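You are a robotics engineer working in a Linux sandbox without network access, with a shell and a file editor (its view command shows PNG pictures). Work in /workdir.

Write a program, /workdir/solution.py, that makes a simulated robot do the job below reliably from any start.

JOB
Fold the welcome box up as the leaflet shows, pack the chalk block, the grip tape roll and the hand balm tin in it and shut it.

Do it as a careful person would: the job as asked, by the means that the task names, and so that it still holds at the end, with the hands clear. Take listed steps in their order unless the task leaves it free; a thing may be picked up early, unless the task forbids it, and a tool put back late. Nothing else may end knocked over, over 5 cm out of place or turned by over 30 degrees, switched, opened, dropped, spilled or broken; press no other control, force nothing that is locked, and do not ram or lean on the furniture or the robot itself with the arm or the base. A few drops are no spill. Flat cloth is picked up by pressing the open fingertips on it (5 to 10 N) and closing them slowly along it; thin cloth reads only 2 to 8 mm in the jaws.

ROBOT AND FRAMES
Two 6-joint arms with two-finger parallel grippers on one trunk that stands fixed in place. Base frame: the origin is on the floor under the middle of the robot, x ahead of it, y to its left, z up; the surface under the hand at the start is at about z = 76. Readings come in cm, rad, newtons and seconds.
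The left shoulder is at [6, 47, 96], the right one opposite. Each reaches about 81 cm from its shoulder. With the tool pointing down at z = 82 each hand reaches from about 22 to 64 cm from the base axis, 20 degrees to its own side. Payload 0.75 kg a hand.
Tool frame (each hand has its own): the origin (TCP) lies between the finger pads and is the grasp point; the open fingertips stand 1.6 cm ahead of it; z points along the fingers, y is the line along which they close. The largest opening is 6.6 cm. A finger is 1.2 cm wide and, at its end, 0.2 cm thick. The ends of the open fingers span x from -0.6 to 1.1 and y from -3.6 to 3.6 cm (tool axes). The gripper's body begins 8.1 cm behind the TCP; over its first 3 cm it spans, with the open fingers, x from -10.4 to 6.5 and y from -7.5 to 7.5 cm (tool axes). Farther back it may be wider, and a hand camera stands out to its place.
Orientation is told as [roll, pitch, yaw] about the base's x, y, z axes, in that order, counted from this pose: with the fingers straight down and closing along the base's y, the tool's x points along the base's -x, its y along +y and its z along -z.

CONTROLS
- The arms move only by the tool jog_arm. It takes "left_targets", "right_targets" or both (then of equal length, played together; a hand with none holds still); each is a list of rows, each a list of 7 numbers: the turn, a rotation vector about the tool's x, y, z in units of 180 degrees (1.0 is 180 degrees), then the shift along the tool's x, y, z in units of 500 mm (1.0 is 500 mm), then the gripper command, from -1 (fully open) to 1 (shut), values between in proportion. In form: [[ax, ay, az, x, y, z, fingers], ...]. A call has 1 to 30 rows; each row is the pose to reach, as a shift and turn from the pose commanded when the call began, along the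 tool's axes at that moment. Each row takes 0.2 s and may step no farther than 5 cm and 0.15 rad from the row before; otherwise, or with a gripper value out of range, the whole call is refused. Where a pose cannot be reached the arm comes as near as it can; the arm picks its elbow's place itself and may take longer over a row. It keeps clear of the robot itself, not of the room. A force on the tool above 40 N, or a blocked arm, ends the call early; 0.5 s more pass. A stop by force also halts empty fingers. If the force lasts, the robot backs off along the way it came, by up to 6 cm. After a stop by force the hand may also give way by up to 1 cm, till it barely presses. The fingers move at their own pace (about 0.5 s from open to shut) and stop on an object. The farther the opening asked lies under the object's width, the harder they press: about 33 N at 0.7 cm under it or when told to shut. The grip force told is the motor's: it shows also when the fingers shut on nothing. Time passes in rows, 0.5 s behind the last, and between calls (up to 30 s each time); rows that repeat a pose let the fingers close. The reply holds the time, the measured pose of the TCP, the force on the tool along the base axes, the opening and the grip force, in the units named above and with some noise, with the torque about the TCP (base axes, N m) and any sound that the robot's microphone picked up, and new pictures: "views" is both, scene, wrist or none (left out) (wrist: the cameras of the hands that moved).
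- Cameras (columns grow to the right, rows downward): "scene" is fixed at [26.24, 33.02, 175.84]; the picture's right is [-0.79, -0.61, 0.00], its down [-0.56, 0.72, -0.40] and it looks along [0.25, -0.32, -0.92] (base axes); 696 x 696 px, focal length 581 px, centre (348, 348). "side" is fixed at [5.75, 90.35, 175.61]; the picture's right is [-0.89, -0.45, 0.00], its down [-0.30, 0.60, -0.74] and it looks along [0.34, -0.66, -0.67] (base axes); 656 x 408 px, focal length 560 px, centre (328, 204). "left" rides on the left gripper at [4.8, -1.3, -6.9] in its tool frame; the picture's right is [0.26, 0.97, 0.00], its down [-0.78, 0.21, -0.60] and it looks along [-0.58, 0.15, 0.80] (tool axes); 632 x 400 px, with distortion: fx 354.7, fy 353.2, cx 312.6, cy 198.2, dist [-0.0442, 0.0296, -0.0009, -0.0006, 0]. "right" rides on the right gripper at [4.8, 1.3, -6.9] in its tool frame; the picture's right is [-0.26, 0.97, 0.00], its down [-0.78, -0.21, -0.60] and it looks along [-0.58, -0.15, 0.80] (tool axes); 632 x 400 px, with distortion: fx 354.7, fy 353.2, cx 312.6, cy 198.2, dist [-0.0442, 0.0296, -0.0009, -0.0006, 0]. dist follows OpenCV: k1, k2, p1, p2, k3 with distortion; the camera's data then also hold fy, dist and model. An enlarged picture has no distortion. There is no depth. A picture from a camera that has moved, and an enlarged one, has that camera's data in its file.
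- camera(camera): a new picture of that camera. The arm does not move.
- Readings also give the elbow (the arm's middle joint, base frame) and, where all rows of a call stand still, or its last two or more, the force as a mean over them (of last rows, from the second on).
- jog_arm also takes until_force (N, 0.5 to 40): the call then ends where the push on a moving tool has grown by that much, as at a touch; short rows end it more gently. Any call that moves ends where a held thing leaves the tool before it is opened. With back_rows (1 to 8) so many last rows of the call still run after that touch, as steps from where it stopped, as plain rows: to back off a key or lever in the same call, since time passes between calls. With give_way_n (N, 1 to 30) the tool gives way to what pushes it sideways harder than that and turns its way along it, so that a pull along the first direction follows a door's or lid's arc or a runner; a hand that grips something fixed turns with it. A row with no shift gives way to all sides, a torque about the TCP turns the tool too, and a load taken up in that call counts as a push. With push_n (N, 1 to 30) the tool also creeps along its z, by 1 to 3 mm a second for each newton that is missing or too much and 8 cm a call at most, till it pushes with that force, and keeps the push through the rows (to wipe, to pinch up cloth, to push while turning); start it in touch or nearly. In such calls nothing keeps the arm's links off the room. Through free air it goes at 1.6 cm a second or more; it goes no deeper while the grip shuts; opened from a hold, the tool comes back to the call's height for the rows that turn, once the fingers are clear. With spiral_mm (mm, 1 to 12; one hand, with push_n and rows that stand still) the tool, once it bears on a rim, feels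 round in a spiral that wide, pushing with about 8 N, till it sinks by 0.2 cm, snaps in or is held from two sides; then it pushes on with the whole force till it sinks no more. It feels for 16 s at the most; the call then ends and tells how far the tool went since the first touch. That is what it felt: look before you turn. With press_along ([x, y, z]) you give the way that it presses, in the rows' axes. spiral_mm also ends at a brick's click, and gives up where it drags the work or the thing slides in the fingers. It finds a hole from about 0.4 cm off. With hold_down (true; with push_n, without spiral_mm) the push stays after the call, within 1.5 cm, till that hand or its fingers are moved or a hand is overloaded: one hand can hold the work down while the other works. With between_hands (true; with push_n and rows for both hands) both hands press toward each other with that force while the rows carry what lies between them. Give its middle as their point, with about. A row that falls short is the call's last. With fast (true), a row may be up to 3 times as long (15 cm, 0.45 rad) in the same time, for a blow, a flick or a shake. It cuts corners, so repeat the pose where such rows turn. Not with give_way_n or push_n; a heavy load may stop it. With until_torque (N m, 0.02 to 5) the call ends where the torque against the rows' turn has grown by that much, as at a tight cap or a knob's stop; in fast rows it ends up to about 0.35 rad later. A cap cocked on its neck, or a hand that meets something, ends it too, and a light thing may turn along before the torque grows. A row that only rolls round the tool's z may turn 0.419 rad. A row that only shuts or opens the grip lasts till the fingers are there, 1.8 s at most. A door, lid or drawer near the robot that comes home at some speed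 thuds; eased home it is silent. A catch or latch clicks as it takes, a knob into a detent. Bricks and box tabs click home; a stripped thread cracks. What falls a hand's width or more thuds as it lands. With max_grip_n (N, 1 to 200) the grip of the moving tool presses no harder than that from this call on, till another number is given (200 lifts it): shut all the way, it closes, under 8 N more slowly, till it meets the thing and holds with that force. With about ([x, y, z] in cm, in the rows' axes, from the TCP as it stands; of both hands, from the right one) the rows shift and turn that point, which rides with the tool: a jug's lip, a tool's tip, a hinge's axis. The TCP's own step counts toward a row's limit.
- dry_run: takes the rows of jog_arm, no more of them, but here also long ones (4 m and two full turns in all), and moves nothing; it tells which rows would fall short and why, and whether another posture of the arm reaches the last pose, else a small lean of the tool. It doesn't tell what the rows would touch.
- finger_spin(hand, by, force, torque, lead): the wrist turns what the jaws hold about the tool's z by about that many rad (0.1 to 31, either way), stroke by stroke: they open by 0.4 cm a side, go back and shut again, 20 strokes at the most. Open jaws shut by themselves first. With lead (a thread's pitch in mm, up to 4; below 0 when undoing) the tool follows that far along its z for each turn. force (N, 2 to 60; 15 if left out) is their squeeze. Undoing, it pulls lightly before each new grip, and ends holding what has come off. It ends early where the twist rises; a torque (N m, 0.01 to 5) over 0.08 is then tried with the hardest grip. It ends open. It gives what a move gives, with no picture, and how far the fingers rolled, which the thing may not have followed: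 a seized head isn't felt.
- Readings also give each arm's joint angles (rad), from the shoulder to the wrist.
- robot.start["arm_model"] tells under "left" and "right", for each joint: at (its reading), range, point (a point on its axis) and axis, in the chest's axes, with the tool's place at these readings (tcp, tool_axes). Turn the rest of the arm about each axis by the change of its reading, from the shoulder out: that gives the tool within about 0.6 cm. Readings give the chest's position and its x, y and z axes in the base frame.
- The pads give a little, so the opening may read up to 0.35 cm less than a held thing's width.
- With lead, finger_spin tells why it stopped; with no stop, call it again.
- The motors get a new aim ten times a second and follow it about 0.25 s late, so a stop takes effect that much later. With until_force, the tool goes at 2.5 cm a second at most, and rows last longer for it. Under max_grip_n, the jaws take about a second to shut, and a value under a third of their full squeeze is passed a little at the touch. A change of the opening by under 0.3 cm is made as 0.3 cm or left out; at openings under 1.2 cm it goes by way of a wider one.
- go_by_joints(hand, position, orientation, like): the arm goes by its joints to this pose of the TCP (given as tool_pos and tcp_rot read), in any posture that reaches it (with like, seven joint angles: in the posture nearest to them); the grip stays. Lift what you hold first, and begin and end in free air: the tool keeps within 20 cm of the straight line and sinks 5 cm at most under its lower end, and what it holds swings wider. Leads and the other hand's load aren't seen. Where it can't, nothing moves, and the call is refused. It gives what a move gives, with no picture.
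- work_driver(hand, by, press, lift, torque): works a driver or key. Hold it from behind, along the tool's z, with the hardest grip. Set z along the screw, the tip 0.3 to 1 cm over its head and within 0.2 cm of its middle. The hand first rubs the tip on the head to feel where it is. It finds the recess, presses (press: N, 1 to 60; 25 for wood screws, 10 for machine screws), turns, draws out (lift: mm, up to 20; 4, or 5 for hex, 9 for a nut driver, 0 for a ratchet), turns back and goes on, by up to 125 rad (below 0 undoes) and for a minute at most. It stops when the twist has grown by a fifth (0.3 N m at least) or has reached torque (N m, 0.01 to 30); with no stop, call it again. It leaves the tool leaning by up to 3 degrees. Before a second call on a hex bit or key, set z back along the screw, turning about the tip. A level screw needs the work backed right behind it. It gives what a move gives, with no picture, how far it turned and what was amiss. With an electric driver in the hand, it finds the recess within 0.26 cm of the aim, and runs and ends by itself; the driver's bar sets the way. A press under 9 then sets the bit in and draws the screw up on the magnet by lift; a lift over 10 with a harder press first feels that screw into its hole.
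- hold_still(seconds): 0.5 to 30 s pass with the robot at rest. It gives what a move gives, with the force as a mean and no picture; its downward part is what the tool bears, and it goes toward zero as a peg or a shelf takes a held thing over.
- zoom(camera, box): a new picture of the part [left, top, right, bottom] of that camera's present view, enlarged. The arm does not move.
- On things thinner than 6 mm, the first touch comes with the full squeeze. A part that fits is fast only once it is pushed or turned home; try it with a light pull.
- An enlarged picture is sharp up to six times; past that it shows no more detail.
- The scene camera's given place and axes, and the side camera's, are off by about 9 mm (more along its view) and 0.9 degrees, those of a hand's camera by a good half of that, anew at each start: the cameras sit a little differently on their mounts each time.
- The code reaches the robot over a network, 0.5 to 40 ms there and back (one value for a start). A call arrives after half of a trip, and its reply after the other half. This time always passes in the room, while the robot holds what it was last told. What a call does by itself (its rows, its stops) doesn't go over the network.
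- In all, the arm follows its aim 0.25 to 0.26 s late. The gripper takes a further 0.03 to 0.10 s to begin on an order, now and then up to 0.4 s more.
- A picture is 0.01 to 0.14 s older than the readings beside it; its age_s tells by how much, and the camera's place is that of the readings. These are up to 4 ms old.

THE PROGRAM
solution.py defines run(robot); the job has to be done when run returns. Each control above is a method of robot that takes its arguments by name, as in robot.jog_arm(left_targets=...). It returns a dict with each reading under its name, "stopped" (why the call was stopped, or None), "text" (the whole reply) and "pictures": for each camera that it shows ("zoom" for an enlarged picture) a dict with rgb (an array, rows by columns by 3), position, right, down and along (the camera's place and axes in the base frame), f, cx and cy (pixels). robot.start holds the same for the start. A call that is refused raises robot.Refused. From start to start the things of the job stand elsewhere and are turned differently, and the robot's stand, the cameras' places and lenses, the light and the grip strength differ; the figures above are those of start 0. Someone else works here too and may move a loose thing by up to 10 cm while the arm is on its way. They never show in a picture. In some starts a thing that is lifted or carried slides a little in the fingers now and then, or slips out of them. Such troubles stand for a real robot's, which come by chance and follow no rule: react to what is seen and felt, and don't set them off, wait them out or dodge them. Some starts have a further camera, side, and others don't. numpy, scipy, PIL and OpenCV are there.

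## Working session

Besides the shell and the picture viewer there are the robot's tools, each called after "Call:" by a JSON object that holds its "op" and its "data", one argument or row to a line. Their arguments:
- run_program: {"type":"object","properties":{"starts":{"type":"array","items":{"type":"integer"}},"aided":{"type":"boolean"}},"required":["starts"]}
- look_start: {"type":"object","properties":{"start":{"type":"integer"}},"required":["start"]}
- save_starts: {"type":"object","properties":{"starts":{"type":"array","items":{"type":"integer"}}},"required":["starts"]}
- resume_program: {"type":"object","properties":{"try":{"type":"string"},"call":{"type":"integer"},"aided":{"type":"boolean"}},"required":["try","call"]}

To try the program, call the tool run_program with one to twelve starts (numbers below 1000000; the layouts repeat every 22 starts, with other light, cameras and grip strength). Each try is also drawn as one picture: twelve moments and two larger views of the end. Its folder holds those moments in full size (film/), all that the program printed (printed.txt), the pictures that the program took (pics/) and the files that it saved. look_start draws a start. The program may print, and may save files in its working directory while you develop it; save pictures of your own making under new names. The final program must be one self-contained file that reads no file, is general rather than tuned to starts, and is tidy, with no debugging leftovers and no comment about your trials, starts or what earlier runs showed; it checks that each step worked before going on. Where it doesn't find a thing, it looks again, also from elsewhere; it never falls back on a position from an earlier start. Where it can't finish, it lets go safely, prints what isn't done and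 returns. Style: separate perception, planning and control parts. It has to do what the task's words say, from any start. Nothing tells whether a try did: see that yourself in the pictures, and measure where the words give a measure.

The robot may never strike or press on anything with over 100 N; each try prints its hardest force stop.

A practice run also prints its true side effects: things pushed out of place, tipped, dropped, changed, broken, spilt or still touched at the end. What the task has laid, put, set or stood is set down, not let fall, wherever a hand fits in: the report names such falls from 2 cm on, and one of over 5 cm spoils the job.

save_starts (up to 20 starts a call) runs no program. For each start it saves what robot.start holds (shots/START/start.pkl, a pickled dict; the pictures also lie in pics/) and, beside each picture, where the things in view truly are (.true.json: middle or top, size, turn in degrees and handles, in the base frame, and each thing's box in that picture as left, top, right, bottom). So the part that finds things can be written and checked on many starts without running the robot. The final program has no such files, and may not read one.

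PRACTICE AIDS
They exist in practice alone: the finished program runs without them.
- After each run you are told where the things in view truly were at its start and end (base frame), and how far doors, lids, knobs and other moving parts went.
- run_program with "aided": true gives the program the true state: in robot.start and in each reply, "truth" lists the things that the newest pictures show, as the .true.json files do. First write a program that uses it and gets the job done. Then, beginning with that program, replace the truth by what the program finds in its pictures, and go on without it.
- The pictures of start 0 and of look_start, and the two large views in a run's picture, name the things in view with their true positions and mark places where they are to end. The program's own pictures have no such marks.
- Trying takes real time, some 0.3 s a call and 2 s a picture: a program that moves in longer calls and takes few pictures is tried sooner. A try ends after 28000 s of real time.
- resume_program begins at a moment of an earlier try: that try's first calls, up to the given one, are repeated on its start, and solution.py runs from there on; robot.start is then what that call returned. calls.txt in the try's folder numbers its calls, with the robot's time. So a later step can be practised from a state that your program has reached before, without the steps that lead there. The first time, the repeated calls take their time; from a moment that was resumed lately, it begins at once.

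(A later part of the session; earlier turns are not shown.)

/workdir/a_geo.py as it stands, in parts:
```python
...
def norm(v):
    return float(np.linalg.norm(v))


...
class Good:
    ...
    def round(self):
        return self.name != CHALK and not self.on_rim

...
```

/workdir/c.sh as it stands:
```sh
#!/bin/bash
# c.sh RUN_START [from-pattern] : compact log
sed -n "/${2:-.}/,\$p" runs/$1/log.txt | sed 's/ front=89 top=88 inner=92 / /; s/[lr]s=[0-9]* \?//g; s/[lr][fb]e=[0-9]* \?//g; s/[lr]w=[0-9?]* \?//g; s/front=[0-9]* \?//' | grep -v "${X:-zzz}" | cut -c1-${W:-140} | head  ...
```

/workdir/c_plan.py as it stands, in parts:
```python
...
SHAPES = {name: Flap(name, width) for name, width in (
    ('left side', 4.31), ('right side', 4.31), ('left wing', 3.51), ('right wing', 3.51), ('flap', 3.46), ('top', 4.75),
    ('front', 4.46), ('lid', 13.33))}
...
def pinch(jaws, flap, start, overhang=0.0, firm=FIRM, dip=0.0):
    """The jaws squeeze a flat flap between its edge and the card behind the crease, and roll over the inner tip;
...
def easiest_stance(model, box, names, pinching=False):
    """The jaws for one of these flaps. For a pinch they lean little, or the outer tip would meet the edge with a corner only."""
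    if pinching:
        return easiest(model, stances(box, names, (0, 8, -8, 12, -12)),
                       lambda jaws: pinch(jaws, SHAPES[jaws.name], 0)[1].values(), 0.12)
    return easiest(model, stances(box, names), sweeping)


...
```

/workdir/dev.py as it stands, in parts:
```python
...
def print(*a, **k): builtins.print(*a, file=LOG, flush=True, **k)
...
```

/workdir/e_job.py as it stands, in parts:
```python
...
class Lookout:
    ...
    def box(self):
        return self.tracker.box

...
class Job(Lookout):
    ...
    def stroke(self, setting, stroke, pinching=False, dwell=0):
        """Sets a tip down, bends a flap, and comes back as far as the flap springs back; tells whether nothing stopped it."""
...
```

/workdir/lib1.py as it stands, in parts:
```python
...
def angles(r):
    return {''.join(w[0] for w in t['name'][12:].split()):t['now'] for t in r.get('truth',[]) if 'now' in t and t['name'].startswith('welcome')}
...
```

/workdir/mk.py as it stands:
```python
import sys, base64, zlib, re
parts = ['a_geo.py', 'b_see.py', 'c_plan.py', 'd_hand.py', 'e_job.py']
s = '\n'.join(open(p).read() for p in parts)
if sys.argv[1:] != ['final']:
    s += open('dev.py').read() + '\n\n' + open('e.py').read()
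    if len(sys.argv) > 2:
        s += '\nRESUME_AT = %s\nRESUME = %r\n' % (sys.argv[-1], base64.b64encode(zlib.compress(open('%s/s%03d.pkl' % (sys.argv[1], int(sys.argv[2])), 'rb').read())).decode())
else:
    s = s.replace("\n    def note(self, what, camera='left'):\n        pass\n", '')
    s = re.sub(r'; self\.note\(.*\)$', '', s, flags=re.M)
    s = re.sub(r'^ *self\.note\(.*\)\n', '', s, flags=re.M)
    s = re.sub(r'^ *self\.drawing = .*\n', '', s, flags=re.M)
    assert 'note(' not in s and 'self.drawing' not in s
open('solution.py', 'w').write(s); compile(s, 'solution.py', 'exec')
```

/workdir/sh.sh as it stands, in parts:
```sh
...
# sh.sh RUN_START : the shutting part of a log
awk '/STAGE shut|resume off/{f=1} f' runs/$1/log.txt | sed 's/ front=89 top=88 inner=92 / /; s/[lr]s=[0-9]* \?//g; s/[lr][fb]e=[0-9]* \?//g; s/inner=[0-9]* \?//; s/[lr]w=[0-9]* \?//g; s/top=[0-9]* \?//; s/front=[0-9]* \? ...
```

Call:
{"op": "resume_program", "data": {
  "try": "090_start100",
  "call": 175,
  "aided": true
}}

```text
start 100: the program ran to its end; ended at 441 s after 27 calls; force stops 1, the hardest at 40 N; side effects: welcome front is still touched; picture: runs/092_start100/film.png
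truly, at the start (base frame, cm): welcome box middle [48.8, 24.9, 76.1], turned -34.0 degrees; chalk block middle [35.2, 2.5, 78.3], turned -78.0 degrees; welcome box inside top [48.9, 25.0, 76.3], turned -34.0 degrees; grip tape roll middle [36.5, -6.4, 78.1], turned -82.0 degrees; hand balm tin middle [37.8, -15.3, 78.1], turned -82.0 degrees; welcome box left side middle [39.9, 31.0, 76.1], turned to 0.0 degrees (shut 90.0, open 0.0); goods board middle [36.5, -6.4, 76.4], turned -82.0 degrees; welcome box left front ear middle [34.5, 23.1, 76.1], turned to -0.0 degrees (shut 90.0, open 0.0); welcome box left back ear middle [45.1, 38.6, 76.1], turned to 0.0 degrees (shut 90.0, open 0.0); welcome box front wall middle [43.5, 17.2, 76.1], turned to -0.0 degrees (shut 90.0, open 0.0); welcome box back wall middle [54.1, 32.6, 76.1], turned to -0.0 degrees (shut 90.0, open 0.0); welcome box wall top middle [42.1, 15.1, 76.1], turned to 0.0 degrees (shut 90.0, open 0.0); welcome box inner wall middle [40.8, 13.1, 76.1], turned to 0.0 degrees (shut 90.0, open 0.0); welcome box left lid wing middle [51.1, 45.6, 76.1], turned to 0.0 degrees (shut 90.0, open 0.0); welcome box right side middle [57.7, 18.8, 76.1], turned to -0.0 degrees (shut 90.0, open 0.0); welcome box lid middle [59.0, 39.8, 76.1], turned to -0.0 degrees (shut 90.0, open 0.0)
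truly, at the end (base frame, cm): welcome box middle [36.9, 32.5, 76.1], turned 13.0 degrees; chalk block middle [35.2, 2.5, 78.3], turned -78.0 degrees; welcome box inside top [36.9, 32.7, 76.3], turned 13.0 degrees; grip tape roll middle [36.5, -6.4, 78.1], turned -82.0 degrees; hand balm tin middle [37.8, -15.3, 78.1], turned -82.0 degrees; welcome box wall top middle [39.6, 21.0, 76.2], turned to 10.5 degrees (shut 90.0, open 0.0); welcome box front wall middle [39.1, 23.4, 76.1], turned to -0.0 degrees (shut 90.0, open 0.0); welcome box inner wall middle [40.2, 18.8, 77.0], turned to 8.8 degrees (shut 90.0, open 0.0); welcome box right front ear middle [45.7, 26.5, 79.1], turned to 68.3 degrees (shut 90.0, open 0.0); welcome box left front ear middle [32.2, 23.8, 78.8], turned to 76.2 degrees (shut 90.0, open 0.0); welcome box right side middle [46.2, 34.7, 78.1], turned to 66.1 degrees (shut 90.0, open 0.0); welcome box left side middle [28.0, 30.4, 78.3], turned to 77.0 degrees (shut 90.0, open 0.0); welcome box right back ear middle [42.4, 41.3, 79.1], turned to 77.7 degrees (shut 90.0, open 0.0); welcome box left back ear middle [28.5, 38.4, 78.8], turned to 70.1 degrees (shut 90.0, open 0.0); welcome box back wall middle [34.8, 41.6, 76.1], turned to -0.0 degrees (shut 90.0, open 0.0); goods board middle [36.5, -6.4, 76.4], turned -82.0 degrees
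truly, parts that move: welcome box left side turns from 90 (shut) to 0 (open) degrees: 0 at the start, 0 to 77 on the way, 77 at the end; welcome box left front ear turns from 90 (shut) to 0 (open) degrees: -0 at the start, -0 to 76.3 on the way, 76.2 at the end; welcome box left back ear turns from 90 (shut) to 0 (open) degrees: 0 at the start, 0 to 70.2 on the way, 70.1 at the end; welcome box front wall turns from 90 (shut) to 0 (open) degrees: -0 at the start, -0.1 to -0 on the way, -0 at the end; welcome box back wall turns from 90 (shut) to 0 (open) degrees: -0 at the start, -0.2 to -0 on the way, -0 at the end; welcome box wall top turns from 90 (shut) to 0 (open) degrees: 0 at the start, 0 to 29.1 on the way, 10.5 at the end; welcome box inner wall turns from 90 (shut) to 0 (open) degrees: 0 at the start, 0 to 28.2 on the way, 8.8 at the end; welcome box left lid wing turns from 90 (shut) to 0 (open) degrees: 0 at the start, 0 to 0.2 on the way, 0.2 at the end
```

```bash
cd /workdir && cat runs/092_start100/log.txt | cut -c1-150; grep -v see runs/091_start100/log.txt | cut -c1-150
```

```text
resume off [0.25 0.25 0.  ] 0 {}
1 0 19.785057854525984 0.7381900756349848 0.2589521075862338
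   179 l lag [ 0.19 -0.11  0.08] F [13.9, -19.1, 23.3] w 6.56 gf 0.1
  180 set A -1.98 0.36 B 4.58 0.11 tl 0.1 w 6.56/6.60 gf 0.1 Fz 23 box 0.0 
   181 l lag [0.11 0.05 0.07] F [5.0, -12.5, 22.2] w 6.56 gf 9.2
  182 grip A -2.15 0.35 B 4.40 0.09 tl 0.0 w 6.56/0.00 gf 9.2 Fz 22 box -0.1 
  184 a0 A -2.11 0.35 B 4.42 0.36 tl -0.1 w 6.53/0.00 gf 9.2 Fz 23 box -0.2 top=2 inner=2
  186 a6 A -2.14 0.36 B 4.36 0.86 tl -0.3 w 6.51/0.00 gf 7.8 Fz 23 box -0.2 inner=5 top=6
  188 a12 A -2.16 0.38 B 4.25 1.34 tl -0.5 w 6.48/0.00 gf 6.6 Fz 24 box -0.2 inner=8 top=9
  190 a18 A -2.28 0.38 B 3.95 1.86 tl -0.1 w 6.40/0.00 gf 9.1 Fz 23 box -0.3 inner=12 top=12
  192 a24 A -2.28 0.38 B 3.74 2.30 tl -0.2 w 6.32/0.00 gf 6.6 Fz 24 box -0.3 inner=15 top=16
  194 a30 A -2.32 0.43 B 3.44 2.78 tl -0.1 w 6.21/0.00 gf 9.2 Fz 22 box -0.4 inner=15 top=22
  196 a36 A -2.38 0.42 B 3.10 3.19 tl -0.1 w 6.13/0.00 gf 5.6 Fz 22 box -0.4 inner=18 top=26
  198 a42 A -2.41 0.45 B 2.73 3.55 tl -0.3 w 5.99/0.00 gf 6.2 Fz 22 box -0.4 inner=21 top=29
  200 a48 A -2.49 0.45 B 2.27 3.85 tl -0.6 w 5.83/0.00 gf 6.7 Fz 38 box -0.4 inner=28 top=29
  >> 201 stopped in row 1 (left hand): the force on the tool passed its limit at 40 N (the readings are from after the stop); the commanded pose is no
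  202 a54 A -2.36 0.49 B 2.19 3.76 tl 0.0 w 5.59/5.59 gf 0.0 Fz 0 box -0.6 top=10 inner=9
resume off [0.25 0.25 0.  ] 0 {}
1 0 16.39013323847546
190 note bent to 57 [40.5, 34.1, 76.2] -1.0 0 inner=15 top=47 rfe=68 lfe=76 rs=66 ls=84 rbe=78 lbe=70
```

```bash
cd /workdir && cat > e.py <<'E'
def trial(job):
    model, hand = job.left.model, job.left
    jaws = easiest_stance(model, job.box, ['top'], True)
    job.stroke(*pinch(jaws, SHAPES['top'], max(job.box.angles['top'], 0), 0, 14, 0), pinching=True)
E
python3 mk.py runs/090_start100 175
```

```text
(no output)
```

Call:
{"op": "resume_program", "data": {
  "try": "090_start100",
  "call": 175,
  "aided": true
}}

```text
start 100: the program ran to its end; ended at 440 s after 10 calls; force stops 0; side effects: none; picture: runs/093_start100/film.png
truly, at the start (base frame, cm): welcome box middle [48.8, 24.9, 76.1], turned -34.0 degrees; chalk block middle [35.2, 2.5, 78.3], turned -78.0 degrees; welcome box inside top [48.9, 25.0, 76.3], turned -34.0 degrees; grip tape roll middle [36.5, -6.4, 78.1], turned -82.0 degrees; hand balm tin middle [37.8, -15.3, 78.1], turned -82.0 degrees; welcome box left side middle [39.9, 31.0, 76.1], turned to 0.0 degrees (shut 90.0, open 0.0); goods board middle [36.5, -6.4, 76.4], turned -82.0 degrees; welcome box left front ear middle [34.5, 23.1, 76.1], turned to -0.0 degrees (shut 90.0, open 0.0); welcome box left back ear middle [45.1, 38.6, 76.1], turned to 0.0 degrees (shut 90.0, open 0.0); welcome box front wall middle [43.5, 17.2, 76.1], turned to -0.0 degrees (shut 90.0, open 0.0); welcome box back wall middle [54.1, 32.6, 76.1], turned to -0.0 degrees (shut 90.0, open 0.0); welcome box wall top middle [42.1, 15.1, 76.1], turned to 0.0 degrees (shut 90.0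, open 0.0); welcome box inner wall middle [40.8, 13.1, 76.1], turned to 0.0 degrees (shut 90.0, open 0.0); welcome box left lid wing middle [51.1, 45.6, 76.1], turned to 0.0 degrees (shut 90.0, open 0.0); welcome box right side middle [57.7, 18.8, 76.1], turned to -0.0 degrees (shut 90.0, open 0.0); welcome box lid middle [59.0, 39.8, 76.1], turned to -0.0 degrees (shut 90.0, open 0.0)
truly, at the end (base frame, cm): welcome box middle [36.9, 33.1, 76.2], turned 13.0 degrees; chalk block middle [35.2, 2.5, 78.3], turned -78.0 degrees; welcome box inside top [36.9, 33.2, 76.3], turned 13.0 degrees; grip tape roll middle [36.5, -6.4, 78.1], turned -82.0 degrees; hand balm tin middle [37.8, -15.3, 78.1], turned -82.0 degrees; welcome box inner wall middle [40.0, 19.3, 77.0], turned to -1.0 degrees (shut 90.0, open 0.0); welcome box wall top middle [39.5, 21.6, 76.3], turned to 19.2 degrees (shut 90.0, open 0.0); welcome box front wall middle [39.0, 24.0, 76.2], turned to 0.0 degrees (shut 90.0, open 0.0); welcome box right front ear middle [45.7, 27.1, 79.1], turned to 68.3 degrees (shut 90.0, open 0.0); welcome box left front ear middle [32.2, 24.3, 78.8], turned to 76.2 degrees (shut 90.0, open 0.0); welcome box right side middle [46.2, 35.2, 78.1], turned to 66.1 degrees (shut 90.0, open 0.0); welcome box left side middle [28.0, 31.0, 78.3], turned to 77.0 degrees (shut 90.0, open 0.0); welcome box right back ear middle [42.4, 41.9, 79.1], turned to 77.7 degrees (shut 90.0, open 0.0); welcome box left back ear middle [28.5, 39.0, 78.8], turned to 70.2 degrees (shut 90.0, open 0.0); welcome box back wall middle [34.8, 42.2, 76.2], turned to -0.0 degrees (shut 90.0, open 0.0); goods board middle [36.5, -6.4, 76.4], turned -82.0 degrees
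truly, parts that move: welcome box left side turns from 90 (shut) to 0 (open) degrees: 0 at the start, 0 to 77 on the way, 77 at the end; welcome box left front ear turns from 90 (shut) to 0 (open) degrees: -0 at the start, -0 to 76.3 on the way, 76.2 at the end; welcome box left back ear turns from 90 (shut) to 0 (open) degrees: 0 at the start, 0 to 70.2 on the way, 70.2 at the end; welcome box front wall turns from 90 (shut) to 0 (open) degrees: -0 at the start, -0.1 to -0 on the way, 0 at the end; welcome box back wall turns from 90 (shut) to 0 (open) degrees: -0 at the start, -0.1 to -0 on the way, -0 at the end; welcome box wall top turns from 90 (shut) to 0 (open) degrees: 0 at the start, 0 to 46.6 on the way, 19.2 at the end; welcome box inner wall turns from 90 (shut) to 0 (open) degrees: 0 at the start, -1 to 14.6 on the way, -1 at the end; welcome box left lid wing turns from 90 (shut) to 0 (open) degrees: 0 at the start, 0 to 0.2 on the way, 0.2 at the end
```

```bash
cd /workdir && cat runs/093_start100/log.txt | cut -c1-150; for d in runs/090_start* runs/089_start*; do sed -n '/STAGE fold_front/,/STAGE roll_over/p' $d/log.txt | grep -B4 -m1 'note bent' | sed -n 's/.* F \(\[[^]]*\]\).*/\1/p; s/.*note bent to [0-9]* \(\[[^]]*\] [-0-9.]*\).*/\1/p' | tr '\n' ' '; echo ${d#runs/}; done
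```

```text
resume off [0.25 0.25 0.  ] 0 {}
   179 l lag [ 0.16 -0.1   0.07] F [12.3, -15.6, 14.3] w 6.59 gf 0.1
   180 l lag [0.07 0.09 0.08] F [4.9, -9.2, 14.1] w 6.56 gf 9.5
   181 l lag [ 0.16 -0.09 -0.01] F [-0.9, -11.0, 26.7] w 5.67 gf 8.5
182 note bent to 58 [37.0, 32.5, 76.2] 13.0 0 inner=15 top=47 rfe=68 lfe=76 rs=66 ls=77 rbe=78 lbe=70
   183 l lag [0.18 0.35 0.02] F [-12.3, 9.5, 17.0] w 6.24 gf 0.1
   184 l lag [ 0.03 -0.13  0.07] F [2.5, -2.3, -6.1] w 6.59 gf 0.0
   185 l lag [-0.01 -0.04  0.04] F [-0.4, -0.5, -7.9] w 6.59 gf 0.0
[13.2, -20.0, 24.1] [2.6, -10.5, 22.2] [3.1, -13.9, 36.2] [37.1, 32.4, 76.2] 13.0 090_start100
[6.7, -18.0, 22.3] [4.3, -14.8, 22.3] [-2.7, -11.6, 35.3] [38.5, 30.3, 76.2] -1.0 090_start101
[6.6, -17.2, 17.7] [4.6, -14.5, 17.8] [-3.9, -13.1, 33.3] [36.7, 30.5, 76.2] -7.0 090_start102
[7.6, -18.0, 18.4] [2.6, -12.6, 18.8] [-1.3, -12.6, 33.0] [36.9, 31.4, 76.2] -4.0 090_start103
[9.9, -17.8, 18.8] [0.7, -9.6, 17.3] [-2.3, -11.7, 32.7] [38.9, 30.7, 76.2] 1.0 090_start104
[8.1, -19.5, 17.9] [4.9, -15.4, 20.5] [-3.1, -12.9, 31.1] [37.6, 30.8, 76.2] -5.0 090_start105
[7.3, -18.4, 18.3] [4.3, -14.1, 20.2] [-4.3, -11.8, 32.4] [37.6, 31.1, 76.2] -4.0 090_start106
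[9.4, -17.9, 17.9] [2.1, -11.3, 18.8] [-3.9, -10.3, 32.3] [40.1, 30.9, 76.2] -2.0 090_start107
[3.7, -13.5, 17.2] [2.9, -13.7, 17.6] [-3.2, -12.0, 30.7] [36.1, 31.0, 76.2] -6.0 090_start108
[4.5, -13.9, 20.6] [6.6, -13.3, 20.9] [-1.1, -11.2, 35.3] [41.3, 30.9, 76.2] 6.0 090_start109
[9.6, -14.9, 19.9] [4.7, -12.6, 18.9] [-2.0, -11.7, 31.5] [42.5, 30.7, 76.2] 1.0 090_start81
[10.6, -18.8, 18.9] [0.3, -10.1, 17.2] [-4.3, -9.4, 32.2] [42.2, 29.3, 76.2] 0.0 090_start99
[8.0, -16.3, 18.0] [6.7, -14.3, 19.0] [0.4, -10.5, 32.2] [41.4, 30.3, 76.2] 1.0 089_start81
[3.6, -13.9, 19.2] [4.0, -12.9, 18.9] [-4.7, -8.9, 35.7] [42.2, 30.4, 76.2] 2.0 089_start85
[1.4, -11.5, 18.8] [2.5, -10.7, 19.4] [-4.9, -9.6, 34.7] [40.6, 30.3, 76.2] -2.0 089_start88
[7.3, -14.9, 21.6] [7.3, -15.1, 21.1] [-2.2, -10.4, 35.1] [41.1, 30.7, 76.2] 1.0 089_start90
[9.0, -16.6, 17.3] [-6.9, -0.1, 14.9] [-2.4, -8.2, 31.0] [42.5, 31.6, 76.2] 0.0 089_start91
[3.7, -13.6, 18.0] [1.2, -9.8, 18.3] [-2.7, -8.7, 35.4] [40.3, 30.9, 76.2] 1.0 089_start92
[11.1, -17.1, 18.6] [4.9, -12.4, 19.2] [-0.7, -9.5, 33.6] [41.7, 30.6, 76.2] 3.0 089_start93
[5.5, -15.4, 17.6] [-3.3, -6.1, 15.1] [-4.7, -10.6, 33.7] [38.4, 30.4, 76.2] -8.0 089_start94
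[9.4, -16.5, 19.4] [2.0, -10.6, 18.1] [-1.8, -12.4, 32.1] [41.4, 31.1, 76.2] 2.0 089_start95
[11.1, -19.2, 17.2] [5.2, -12.9, 17.7] [-7.2, -9.2, 32.5] [41.9, 30.5, 76.2] 0.0 089_start96
[6.3, -16.7, 20.9] [2.8, -13.3, 21.6] [-3.5, -9.4, 32.6] [43.0, 30.4, 76.2] 0.0 089_start97
[1.6, -14.5, 20.7] [1.7, -14.0, 18.9] [-2.6, -12.5, 30.9] [37.5, 31.6, 76.2] -7.0 089_start98
```

```bash
cd /workdir; for s in 109 108 102; do echo "--- $s"; grep -n "FAIL\|TROUBLE\|limit at\|STAGE" runs/090_start$s/log.txt | sed 's/ front=89 top=88 inner=92 / /; s/[lr]s=[0-9]*?\? \?//g; s/[lr][fb]e=[0-9]*?\? \?//g; s/(the readings.*//; s/^[0-9]*://; s/inner=[0-9]* \?//; s/top=[0-9]* \?//; s/front=[0-9]* \?//' | cut -c1-170 | grep -v "STAGE f"; done
```

```text
--- 109
== STAGE roll_over 258 t644
  >> 345 stopped in row 13 (left hand): the force on the tool passed its limit at 48 N 
== STAGE raise_back 512 t1250
== STAGE pack_all 577 t1412
624 t1503 see left FAIL [  7 185] [ 40.9  20.  -10.9] back=45 lid=21 flap=46 lw=88 rw=88 | true [44.6, 33.6] -19.0  lw=88 back=35
626 t1507 see left FAIL [  8 259] [ 40.9  20.  -10.9] back=45 lid=21 flap=46 lw=88 rw=88 | true [44.6, 33.6] -19.0  lw=88 back=35
629 t1515 see left FAIL [ 11 164] [ 40.9  20.  -10.9] back=45 lid=21 flap=46 lw=88 rw=88 | true [44.6, 33.6] -19.0  back=35
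== STAGE shut 668 t1584
  >> 684 stopped in row 5 (left hand): the force on the tool passed its limit at 40 N 
  >> 689 stopped in row 17 (right hand): the force on the tool passed its limit at 40 N 
714 t1687 see scene FAIL [143 289] [ 41.3  20.3 -10.8] back=50? lid=45? flap=70? lw=88 rw=89 | true [41.5, 14.8] -4.0  
716 t1694 see left FAIL [ 48 280] [ 41.3  20.3 -10.8] back=50? lid=45? flap=70? lw=88 rw=89 | true [41.5, 14.8] -4.0  lw=87 flap=57 lid=37 back=16 rw=88 
718 t1700 see left FAIL [ 31 179] [ 41.3  20.3 -10.8] back=50? lid=45? flap=70? lw=88 rw=89 | true [41.5, 14.8] -4.0  flap=57 lid=37 rw=88 lw=87 back=16 
721 t1711 see left FAIL [ 96 286] [ 41.3  20.3 -10.8] back=50? lid=45? flap=70? lw=88 rw=89 | true [41.5, 14.8] -4.0  lw=87 flap=57 lid=37
724 t1717 see scene FAIL [ 58 202] [ 41.3  20.3 -10.8] back=50? lid=45? flap=70? lw=88 rw=89 | true [41.5, 14.8] -4.0  
726 t1724 see left FAIL [13 84] [ 41.3  20.3 -10.8] back=50? lid=45? flap=70? lw=88 rw=89 | true [41.5, 14.8] -4.0  lw=87 flap=57 lid=37 back=16 rw=88 
728 t1729 see left FAIL [ 10 195] [ 41.3  20.3 -10.8] back=50? lid=45? flap=70? lw=88 rw=89 | true [41.5, 14.8] -4.0  flap=57 lw=87 lid=37 rw=88 back=16 
730 t1735 see left FAIL [135 318] [ 41.3  20.3 -10.8] back=50? lid=45? flap=70? lw=88 rw=89 | true [41.5, 14.8] -4.0  lw=87 flap=57 lid=37 back=16 
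733 t1745 see left FAIL [ 25 115] [ 41.3  20.3 -10.8] back=50? lid=45? flap=70? lw=88 rw=89 | true [41.5, 14.8] -4.0  flap=57 rw=88 lid=37 lw=87 back=16 
734 note TROUBLE the box is not made out [41.5, 14.8, 76.1] -4.0 0 flap=57 rw=88 lid=37 lw=87 back=16 
738 t1756 see left FAIL [51 96] [ 41.3  20.3 -10.8] back=50? lid=45? flap=70? lw=88? rw=89? | true [41.5, 14.8] -4.0  flap=57 lw=87 lid=37 rw=88 back=16 
740 t1762 see left FAIL [ 67 275] [ 41.3  20.3 -10.8] back=50? lid=45? flap=70? lw=88? rw=89? | true [41.5, 14.8] -4.0  flap=57 lid=37 lw=87 rw=88 back=16 
  >> 760 stopped in row 5 (left hand): the force on the tool passed its limit at 40 N 
--- 108
261 t643 see left FAIL [ 60 132] [36.8 39.4 -7.4] ? | true [37.2, 39.0] -8.0  top=86 front=40 
276 t679 see left FAIL [ 69 171] [36.8 39.4 -7.6] ? ? | true [37.4, 39.1] -8.0  top=77 front=50 
278 t684 see left FAIL [55 96] [36.8 39.4 -7.6] ? ? | true [37.4, 39.1] -8.0  top=77 front=50 
== STAGE roll_over 281 t691
== STAGE raise_back 463 t1149
== STAGE pack_all 528 t1311
== STAGE shut 640 t1534
--- 102
62 t148 see left FAIL [183 297] [43.7 29.6  0.9] | true [48.0, 29.6] 5.0  
253 t619 see left FAIL [ 67 126] [38.  37.9 -5.7] ? | true [38.2, 37.2] -7.0  top=79 front=44 
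== STAGE roll_over 256 t626
  >> 386 stopped in row 9 (left hand): the force on the tool passed its limit at 40 N 
== STAGE raise_back 444 t1092
== STAGE pack_all 533 t1308
550 note TROUBLE it found no way there; nothing moved [41.3, 19.5, 76.1] -12.0 0 lw=91 flap=47 
== STAGE shut 640 t1515
```

```bash
cd /workdir && W=175 N=75 ./c.sh 090_start109 "STAGE pack_all" | sed 's/inner=[0-9]* \?//; s/top=[0-9]* \?//; s/(the readings.*//'
```

```text
== STAGE pack_all 577 t1412
580 sight scene hand  [ 29.63 -14.89  76.9 ] 0 box [ -4.54 -36.41] | true [29.9, -14.9, 78.1] -158.0 
580 sight scene grip  [ 38.25 -11.75  76.9 ] 0 box [  3.33 -31.71] | true [38.2, -11.5, 78.1] -158.0 
580 sight scene chalk [46.59 -8.36 76.9 ] 25 box [ 10.88 -26.81] | true [46.6, -8.1, 78.3] -154.0 
583 sight right chalk [46.45 -8.48 76.9 ] 26 box [ 10.77 -26.95] | true [46.6, -8.1, 78.3] -154.0 
   584 r lag [0.02 0.04 0.08] F [-11.5, -11.2, 3.4] w 6.53 gf 0.0
   585 r lag [0.29 0.18 0.12] F [-0.1, 0.4, 5.7] w 3.94 gf 14.7
586 note taken [40.6, 20.3, 76.1] -10.0 0 
   588 r lag [-0.14 -0.21  0.1 ] F [-2.8, -5.0, 11.6] w 3.94 gf 14.4
589 note laid [40.6, 20.3, 76.1] -10.0 0 back=46
   590 r lag [-0.12 -0.15  0.08] F [4.3, 8.3, -0.6] w 4.93 gf 0.1
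   591 r lag [-0.21 -0.2  -0.13] F [8.2, 15.5, -6.1] w 4.93 gf 0.2
   592 r lag [-0.02  0.02 -0.04] F [1.9, 0.3, -7.0] w 4.93 gf 0.2
597 sight left chalk [32.58 -0.33 76.  ] 30 box [ -4.39 -21.56] | true [32.6, -0.1, 77.4] -150.0 
   598 l lag [0.11 0.   0.04] F [-7.2, 13.3, 3.7] w 6.59 gf 0.1
   599 l lag [ 0.17 -0.16  0.07] F [-4.2, 8.4, 2.6] w 4.93 gf 15.2
600 note taken [40.6, 20.3, 76.1] -10.0 0 back=46
   602 l lag [-0.09  0.2  -0.03] F [-8.3, 5.7, 11.3] w 4.93 gf 14.8
603 note laid [40.6, 20.3, 76.1] -10.0 0 back=46 lid=20
   604 l lag [-0.25  0.31 -0.49] F [0.6, 0.2, 4.5] w 5.94 gf 0.0
   605 l lag [-0.11  0.2  -0.29] F [1.8, -3.0, 2.5] w 5.94 gf 0.0
   606 l lag [ 0.06 -0.11  0.07] F [-0.1, 1.2, -7.7] w 5.94 gf 0.1
608 t1475 see left ok [186 199] [ 40.9  20.  -10.9] back=45 lid=21 flap=46 | true [40.6, 20.3] -10.0  flap=45 lid=20 back=46
609 sight left chalk [41.16 23.24 76.3 ] 78 box [-0.37  3.18] | true [40.9, 23.4, 77.7] -100.0 
611 sight left grip  [ 38.24 -11.84  76.9 ] 0 box [  3.38 -31.82] | true [38.3, -11.5, 78.1] -158.0 
   612 l lag [-0.11  0.03 -0.02] F [-12.4, 23.1, 1.8] w 6.59 gf 0.0
   613 l lag [-0.09 -0.01 -0.02] F [-5.4, 7.5, 2.7] w 4.5 gf 13.7
614 note taken [40.6, 20.3, 76.1] -10.0 0 
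   616 l lag [ 0.11 -0.48  0.64] F [-0.7, -1.7, 12.2] w 4.45 gf 12.3
   617 l lag [ 0.14 -0.45  0.9 ] F [-4.4, 0.7, 16.5] w 4.45 gf 12.6
   618 l lag [ 0.13 -0.47  0.91] F [-4.7, 0.8, 16.5] w 4.45 gf 12.2
619 note laid [44.6, 33.6, 76.1] -19.0 0 back=35 
   620 l lag [-0.01 -0.2   0.18] F [0.3, -2.1, 11.0] w 5.42 gf 0.1
   621 l lag [ 0.01 -0.09  0.15] F [10.3, -6.9, -7.9] w 5.46 gf 0.0
   622 l lag [0.06 0.01 0.11] F [8.7, -6.6, -5.1] w 5.46 gf 0.2
624 t1503 see left FAIL [  7 185] [ 40.9  20.  -10.9] back=45 lid=21 flap=46 | true [44.6, 33.6] -19.0  back=35
626 t1507 see left FAIL [  8 259] [ 40.9  20.  -10.9] back=45 lid=21 flap=46 | true [44.6, 33.6] -19.0  back=35
629 t1515 see left FAIL [ 11 164] [ 40.9  20.  -10.9] back=45 lid=21 flap=46 | true [44.6, 33.6] -19.0  back=35
632 t1519 see scene ok [171 173] [ 45.   33.4 -19.5] back=36 lid=14 flap=45 | true [44.6, 33.6] -19.0  flap=45 lid=15 
634 t1524 see left ok [200 226] [ 45.   33.4 -19.5] back=35 lid=15 flap=45 | true [44.6, 33.6] -19.0  lid=15 flap=45 back=35
635 sight left grip  NONE | true [45.0, 17.8, 77.2] -100.0 
638 sight scene grip  [45.08 17.77 76.3 ] 0 box [  5.26 -14.7 ] | true [45.0, 17.8, 77.2] -100.0 
641 sight left grip  [45.1  17.63 76.3 ] 0 box [  5.33 -14.83] | true [45.0, 17.8, 77.2] -100.0 
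   642 l lag [ 0.06 -0.1   0.05] F [-9.7, 7.6, 4.3] w 6.54 gf 0.0
   643 l lag [ 0.15 -0.23  0.06] F [-3.9, 3.5, 4.0] w 4.45 gf 15.0
644 note taken [44.6, 33.6, 76.1] -19.0 0 back=35 
   646 l lag [-0.08  0.17  0.3 ] F [-4.1, 1.2, 14.3] w 4.45 gf 14.4
   647 l lag [0.14 0.11 0.42] F [-1.8, -0.5, 17.3] w 4.45 gf 12.8
648 note laid [44.8, 33.5, 76.1] -19.0 0 back=35 
   649 l lag [-0.19  0.21 -0.39] F [1.4, -0.3, 7.7] w 5.44 gf 0.0
   650 l lag [-0.01  0.01 -0.2 ] F [6.9, -4.0, 3.9] w 5.44 gf 0.1
   651 l lag [ 0.1  -0.04  0.09] F [0.0, 1.4, -7.3] w 5.44 gf 0.1
653 t1556 see left ok [193 203] [ 45.1  33.3 -19.6] back=35 lid=15 flap=45 | true [44.7, 33.6] -19.0  lid=15 flap=45 back=36
654 sight left grip  [48.89 30.86 76.3 ] 0 box [ 4.37 -1.08] | true [48.5, 31.2, 77.5] -83.0 
656 sight left hand  [ 29.84 -15.18  76.9 ] 0 box [  1.84 -50.84] | true [29.9, -14.9, 78.1] -158.0 
   657 l lag [-0.32  0.24  0.04] F [-8.8, 20.3, 3.4] w 6.59 gf 0.0
   658 l lag [-0.11  0.08  0.02] F [0.7, -4.6, 4.2] w 4.56 gf 13.5
659 note taken [44.7, 33.6, 76.1] -19.0 0 
   661 l lag [-0.07  0.1  -0.  ] F [-1.1, -0.1, 9.7] w 4.54 gf 13.1
662 note laid [44.7, 33.6, 76.1] -19.0 0 back=36 
   663 l lag [-0.26  0.22 -0.34] F [1.7, -0.4, 4.6] w 5.54 gf 0.0
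   664 l lag [-0.07  0.05 -0.1 ] F [7.8, -3.7, -8.4] w 5.54 gf 0.1
   665 l lag [ 0.07 -0.03 -0.01] F [9.2, -2.8, -5.0] w 5.54 gf 0.0
667 t1584 see left ok [194 205] [ 45.1  33.3 -19.6] back=35 lid=15 flap=45 | true [44.7, 33.6] -19.0  lid=15 flap=45 back=36
668 sight left hand  [40.26 33.78 76.3 ] 0 box [-4.73 -1.2 ] | true [39.8, 34.0, 77.5] -103.0 
== STAGE shut 668 t1584
   670 l lag [-0.03 -0.04  0.08] F [1.0, -1.5, 10.2] w 2.5 gf 0.0
   671 l lag [-0.07  0.01  0.17] F [-6.8, 1.1, 11.2] w 0.19 gf 21.6
   672 l lag [0.31 0.16 0.18] F [-7.7, 9.9, 7.1] w 0.19 gf 22.3
   673 l lag [-0.06  0.07 -0.06] F [5.1, -5.9, -8.0] w 2.4 gf 0.1
   674 l lag [ 0.12 -0.01 -0.02] F [-0.6, 0.4, -8.0] w 2.4 gf 0.0
676 t1604 see left ok [186 195] [ 41.3  20.3 -10.8] back=34 lid=14 flap=45 | true [41.0, 20.6] -10.0  flap=45 lid=15 back=36 
681 t1621 see right ok d[ 0.12 -0.14 -0.05] [173 177] [ 41.3  20.4 -10.7] back=36 lid=14 flap=43 | true [41.0, 20.6] -10.0  back=36
   683 r lag [ 0.09 -0.05  0.2 ] F [-7.4, -12.1, 7.2] w 4.0 gf 0.1
  >> 684 stopped in row 5 (left hand): the force on the tool passed its limit at 40 N 
```

```bash
cd /workdir && python3 - <<'E'
import glob,re,numpy as np
n=0
for d in sorted(glob.glob('runs/0[789]*_start*/log.txt')):
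    last=None
    for l in open(d):
        m=re.search(r'(\d+) note (taken|laid) \[([-\d.]+), ([-\d.]+), [-\d.]+\] ([-\d.]+)',l)
        if m:
            p=np.array([float(m[i]) for i in (3,4,5)])
            if m[2]=='laid' and last is not None:
                n+=1
                if np.linalg.norm((p-last)[:2])>0.6: print(d[5:-8],m[1],(p-last).round(1))
            last=p if m[2]=='taken' else None
print(n)
E
sed -n 612,620p runs/090_start109/calls.txt; ls runs/090_start109/film; python3 -c "
import cv2,numpy as np
a=[cv2.imread('runs/090_start109/'+n) for n in ('k611.jpg','g611g.jpg','k614.jpg','k619.jpg','k624.jpg')]
a=[x for x in a if x is not None][-4:]
print(len(a))
im=np.vstack([np.hstack(a[:2]),np.hstack(a[2:4])])
cv2.imwrite('v/m.png',np.clip(im*1.2,0,255).astype('u1'))
"
```

```text
090_start109 619 [ 4.  13.3 -9. ]
321
612 1482.9 s jog_arm
613 1485.4 s jog_arm
614 1485.4 s camera
615 1489.4 s jog_arm
616 1491.8 s jog_arm
617 1492.9 s jog_arm
618 1493.8 s jog_arm
619 1493.8 s camera
620 1495.6 s jog_arm
00_0s.png
01_49s.png
02_105s.png
03_212s.png
04_339s.png
05_534s.png
06_777s.png
07_963s.png
08_1186s.png
09_1492s.png
10_1687s.png
11_1893s.png
4[ WARN:0@0.010] global loadsave.cpp:275 findDecoder imread_('runs/090_start109/k611.jpg'): can't open/read file: check file path/integrity
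```

View /workdir/v/m.png

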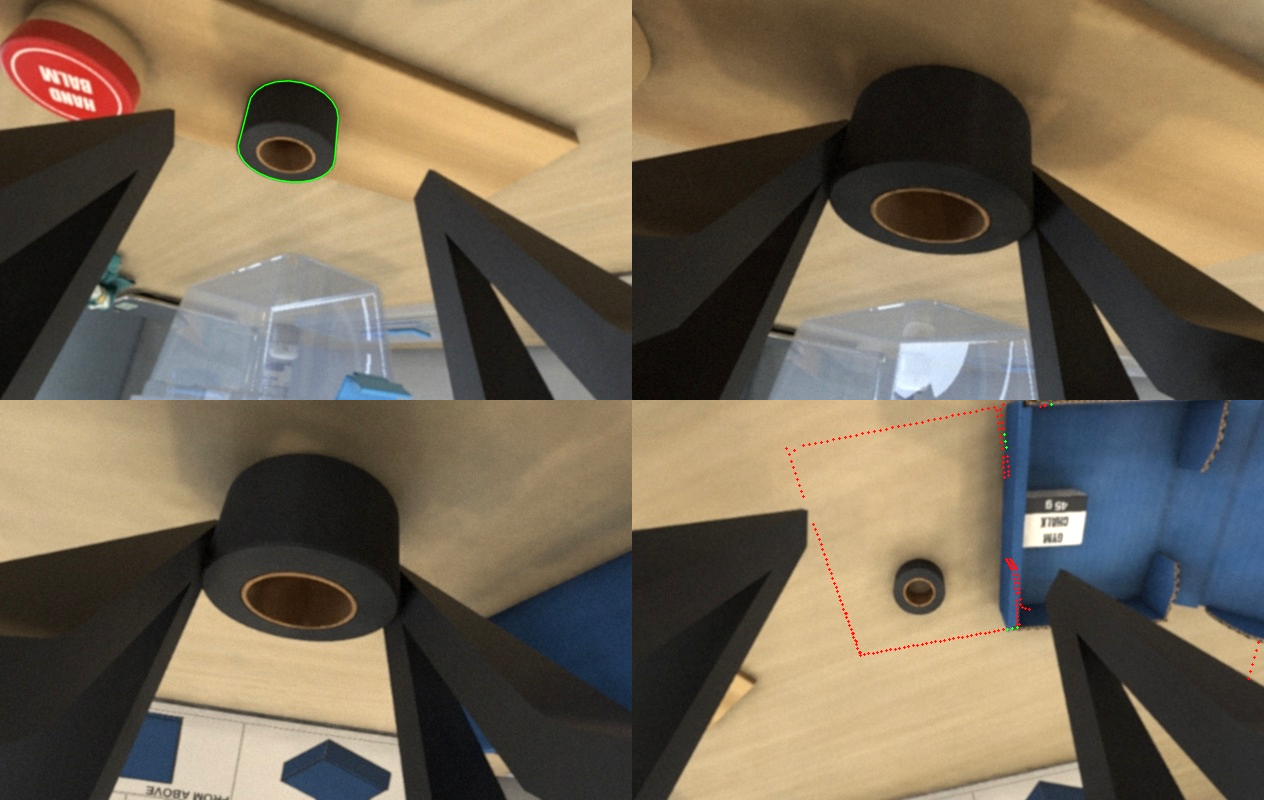

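```bash
cd /workdir && W=150 N=26 ./c.sh 090_start102 "STAGE pack_all" | sed 's/inner=[0-9]* \?//; s/top=[0-9]* \?//; s/(the readings.*//'; sed -n 546,553p runs/090_start102/calls.txt; echo; for d in runs/07[4-9]_start* runs/08[0-9]_start* runs/090_start*; do [ -f $d/log.txt ] || continue; sed -n '/STAGE raise_back/,$p' $d/log.txt | grep 'STAGE\|limit at\|TROUBLE\|blocked' | grep -B1 'limit at\|TROUBLE\|blocked' | grep -v '^--' | sed 's/== STAGE //; s/ (the readings.*//; s/: the force on the tool passed its limit at//; s/  >> //; s/stopped in //; s/ \[.*//' | tr '\n' '|' | sed "s/^/${d#runs/}: /; s/\$/\n/"; done | cut -c1-250
```

```text
== STAGE pack_all 533 t1308
536 sight scene hand  [ 50.01 -13.97  76.9 ] 0 box [ 15.22 -31.61] | true [49.8, -14.3, 78.1] 5.0 
536 sight scene grip  [ 41.08 -14.44  76.9 ] 0 box [  6.57 -33.83] | true [40.8, -15.1, 78.1] 5.0 
536 sight scene chalk [ 32.19 -15.46  76.9 ] 10 box [ -1.95 -36.59] | true [31.9, -15.8, 78.3] 9.0 
539 sight right chalk [ 32.14 -15.3   76.9 ] 10 box [ -2.03 -36.44] | true [31.9, -15.8, 78.3] 9.0 
   540 r lag [ 0.07 -0.08  0.1 ] F [-6.7, -7.3, 3.9] w 6.5 gf 0.1
   541 r lag [0.28 0.1  0.13] F [-6.2, -6.9, 2.8] w 3.91 gf 13.9
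542 note taken [41.3, 19.5, 76.1] -12.0 0 
   544 r lag [-0.05 -0.21  0.07] F [-5.0, -9.9, 9.3] w 3.91 gf 14.0
545 note laid [41.3, 19.5, 76.1] -12.0 0 back=47
   546 r lag [-0.17 -0.4  -0.54] F [-2.3, -5.1, 5.4] w 4.9 gf 0.1
   547 r lag [ 0.01 -0.02 -0.2 ] F [3.3, 6.4, 2.9] w 4.94 gf 0.5
   548 r lag [0.01 0.15 0.09] F [1.6, 1.3, -7.0] w 4.94 gf 0.1
550 note TROUBLE it found no way there; nothing moved [41.3, 19.5, 76.1] -12.0 0 flap=47 
   551 r lag [-0.11  0.09 -0.12] F [-5.2, -11.1, -4.3] w 6.42 gf 0.0
   552 r lag [-0.13  0.02 -0.03] F [-11.0, -20.6, -11.8] w 6.42 gf 0.0
555 t1352 see left ok [171 177] [ 41.4  20.  -11.5] back=45 lid=24? flap=48? | true [41.3, 19.5] -12.0  flap=47 lid=23 back=47
558 sight scene hand  [ 50.01 -13.98  76.9 ] 0 box [ 15.24 -31.6 ] | true [49.8, -14.3, 78.1] 5.0 
558 sight scene grip  [ 41.06 -14.44  76.9 ] 0 box [  6.56 -33.83] | true [40.8, -15.1, 78.1] 5.0 
558 sight scene chalk [32.78 -0.47 76.  ] 30 box [ -4.33 -21.78] | true [32.6, -0.8, 77.4] 30.0 
561 sight left chalk [32.66 -0.27 76.  ] 30 box [ -4.48 -21.61] | true [32.6, -0.8, 77.4] 30.0 
   562 l lag [0.07 0.   0.06] F [-7.7, 13.4, 3.2] w 6.61 gf 0.1
   563 l lag [ 0.23 -0.13  0.11] F [-5.1, 8.0, 4.1] w 4.94 gf 14.2
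564 note taken [41.3, 19.5, 76.1] -12.0 0 
   566 l lag [0.1  0.21 0.42] F [-1.0, 0.7, 16.8] w 4.94 gf 14.5
   567 l lag [0.19 0.21 0.52] F [-2.4, 2.8, 17.2] w 4.94 gf 14.3
546 1335.5 s jog_arm
547 1336.6 s jog_arm
548 1338.6 s jog_arm
549 1340.6 s jog_arm
550 1340.6 s camera
551 1341.9 s jog_arm
552 1343.8 s jog_arm
553 1346.8 s go_by_joints

074_start27: raise_back 518 t1303|666 note TROUBLE the back wall does not stay up|779 note TROUBLE the back wall does not stay up|892 note TROUBLE the back wall does not stay up|
074_start38: pack_all 447 t1110|509 row 1 (left hand) 40 N|
074_start43: raise_back 451 t1131|507 row 6 (right hand) 40 N|530 stopped (right hand) 40 N|
075_start50: pack_all 513 t1292|619 note TROUBLE the hand balm tin is not found|649 note TROUBLE the hand balm tin is not found|679 note TROUBLE the hand balm tin is not found|
075_start53: raise_back 446 t1080|557 note TROUBLE the back wall does not stay up|639 note TROUBLE the back wall does not stay up|654 row 9 (right hand) 40 N|710 note TROUBLE the back wall does not stay up|
075_start55: shut 610 t1478|639 row 11 (right hand) 40 N|
075_start57: pack_all 621 t1558|673 note TROUBLE the chalk block is not in the box|727 note TROUBLE the chalk block is not in the box|781 note TROUBLE the chalk block is not in the box|
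084_start67: shut 592 t1417|807 note TROUBLE the lid does not stay shut|879 note TROUBLE the box is not made out|1097 note TROUBLE the lid does not stay shut|
090_start102: pack_all 533 t1308|550 note TROUBLE it found no way there; nothing moved|
090_start109: shut 668 t1584|684 row 5 (left hand) 40 N|689 row 17 (right hand) 40 N|734 note TROUBLE the box is not made out|760 row 5 (left hand) 40 N|
```

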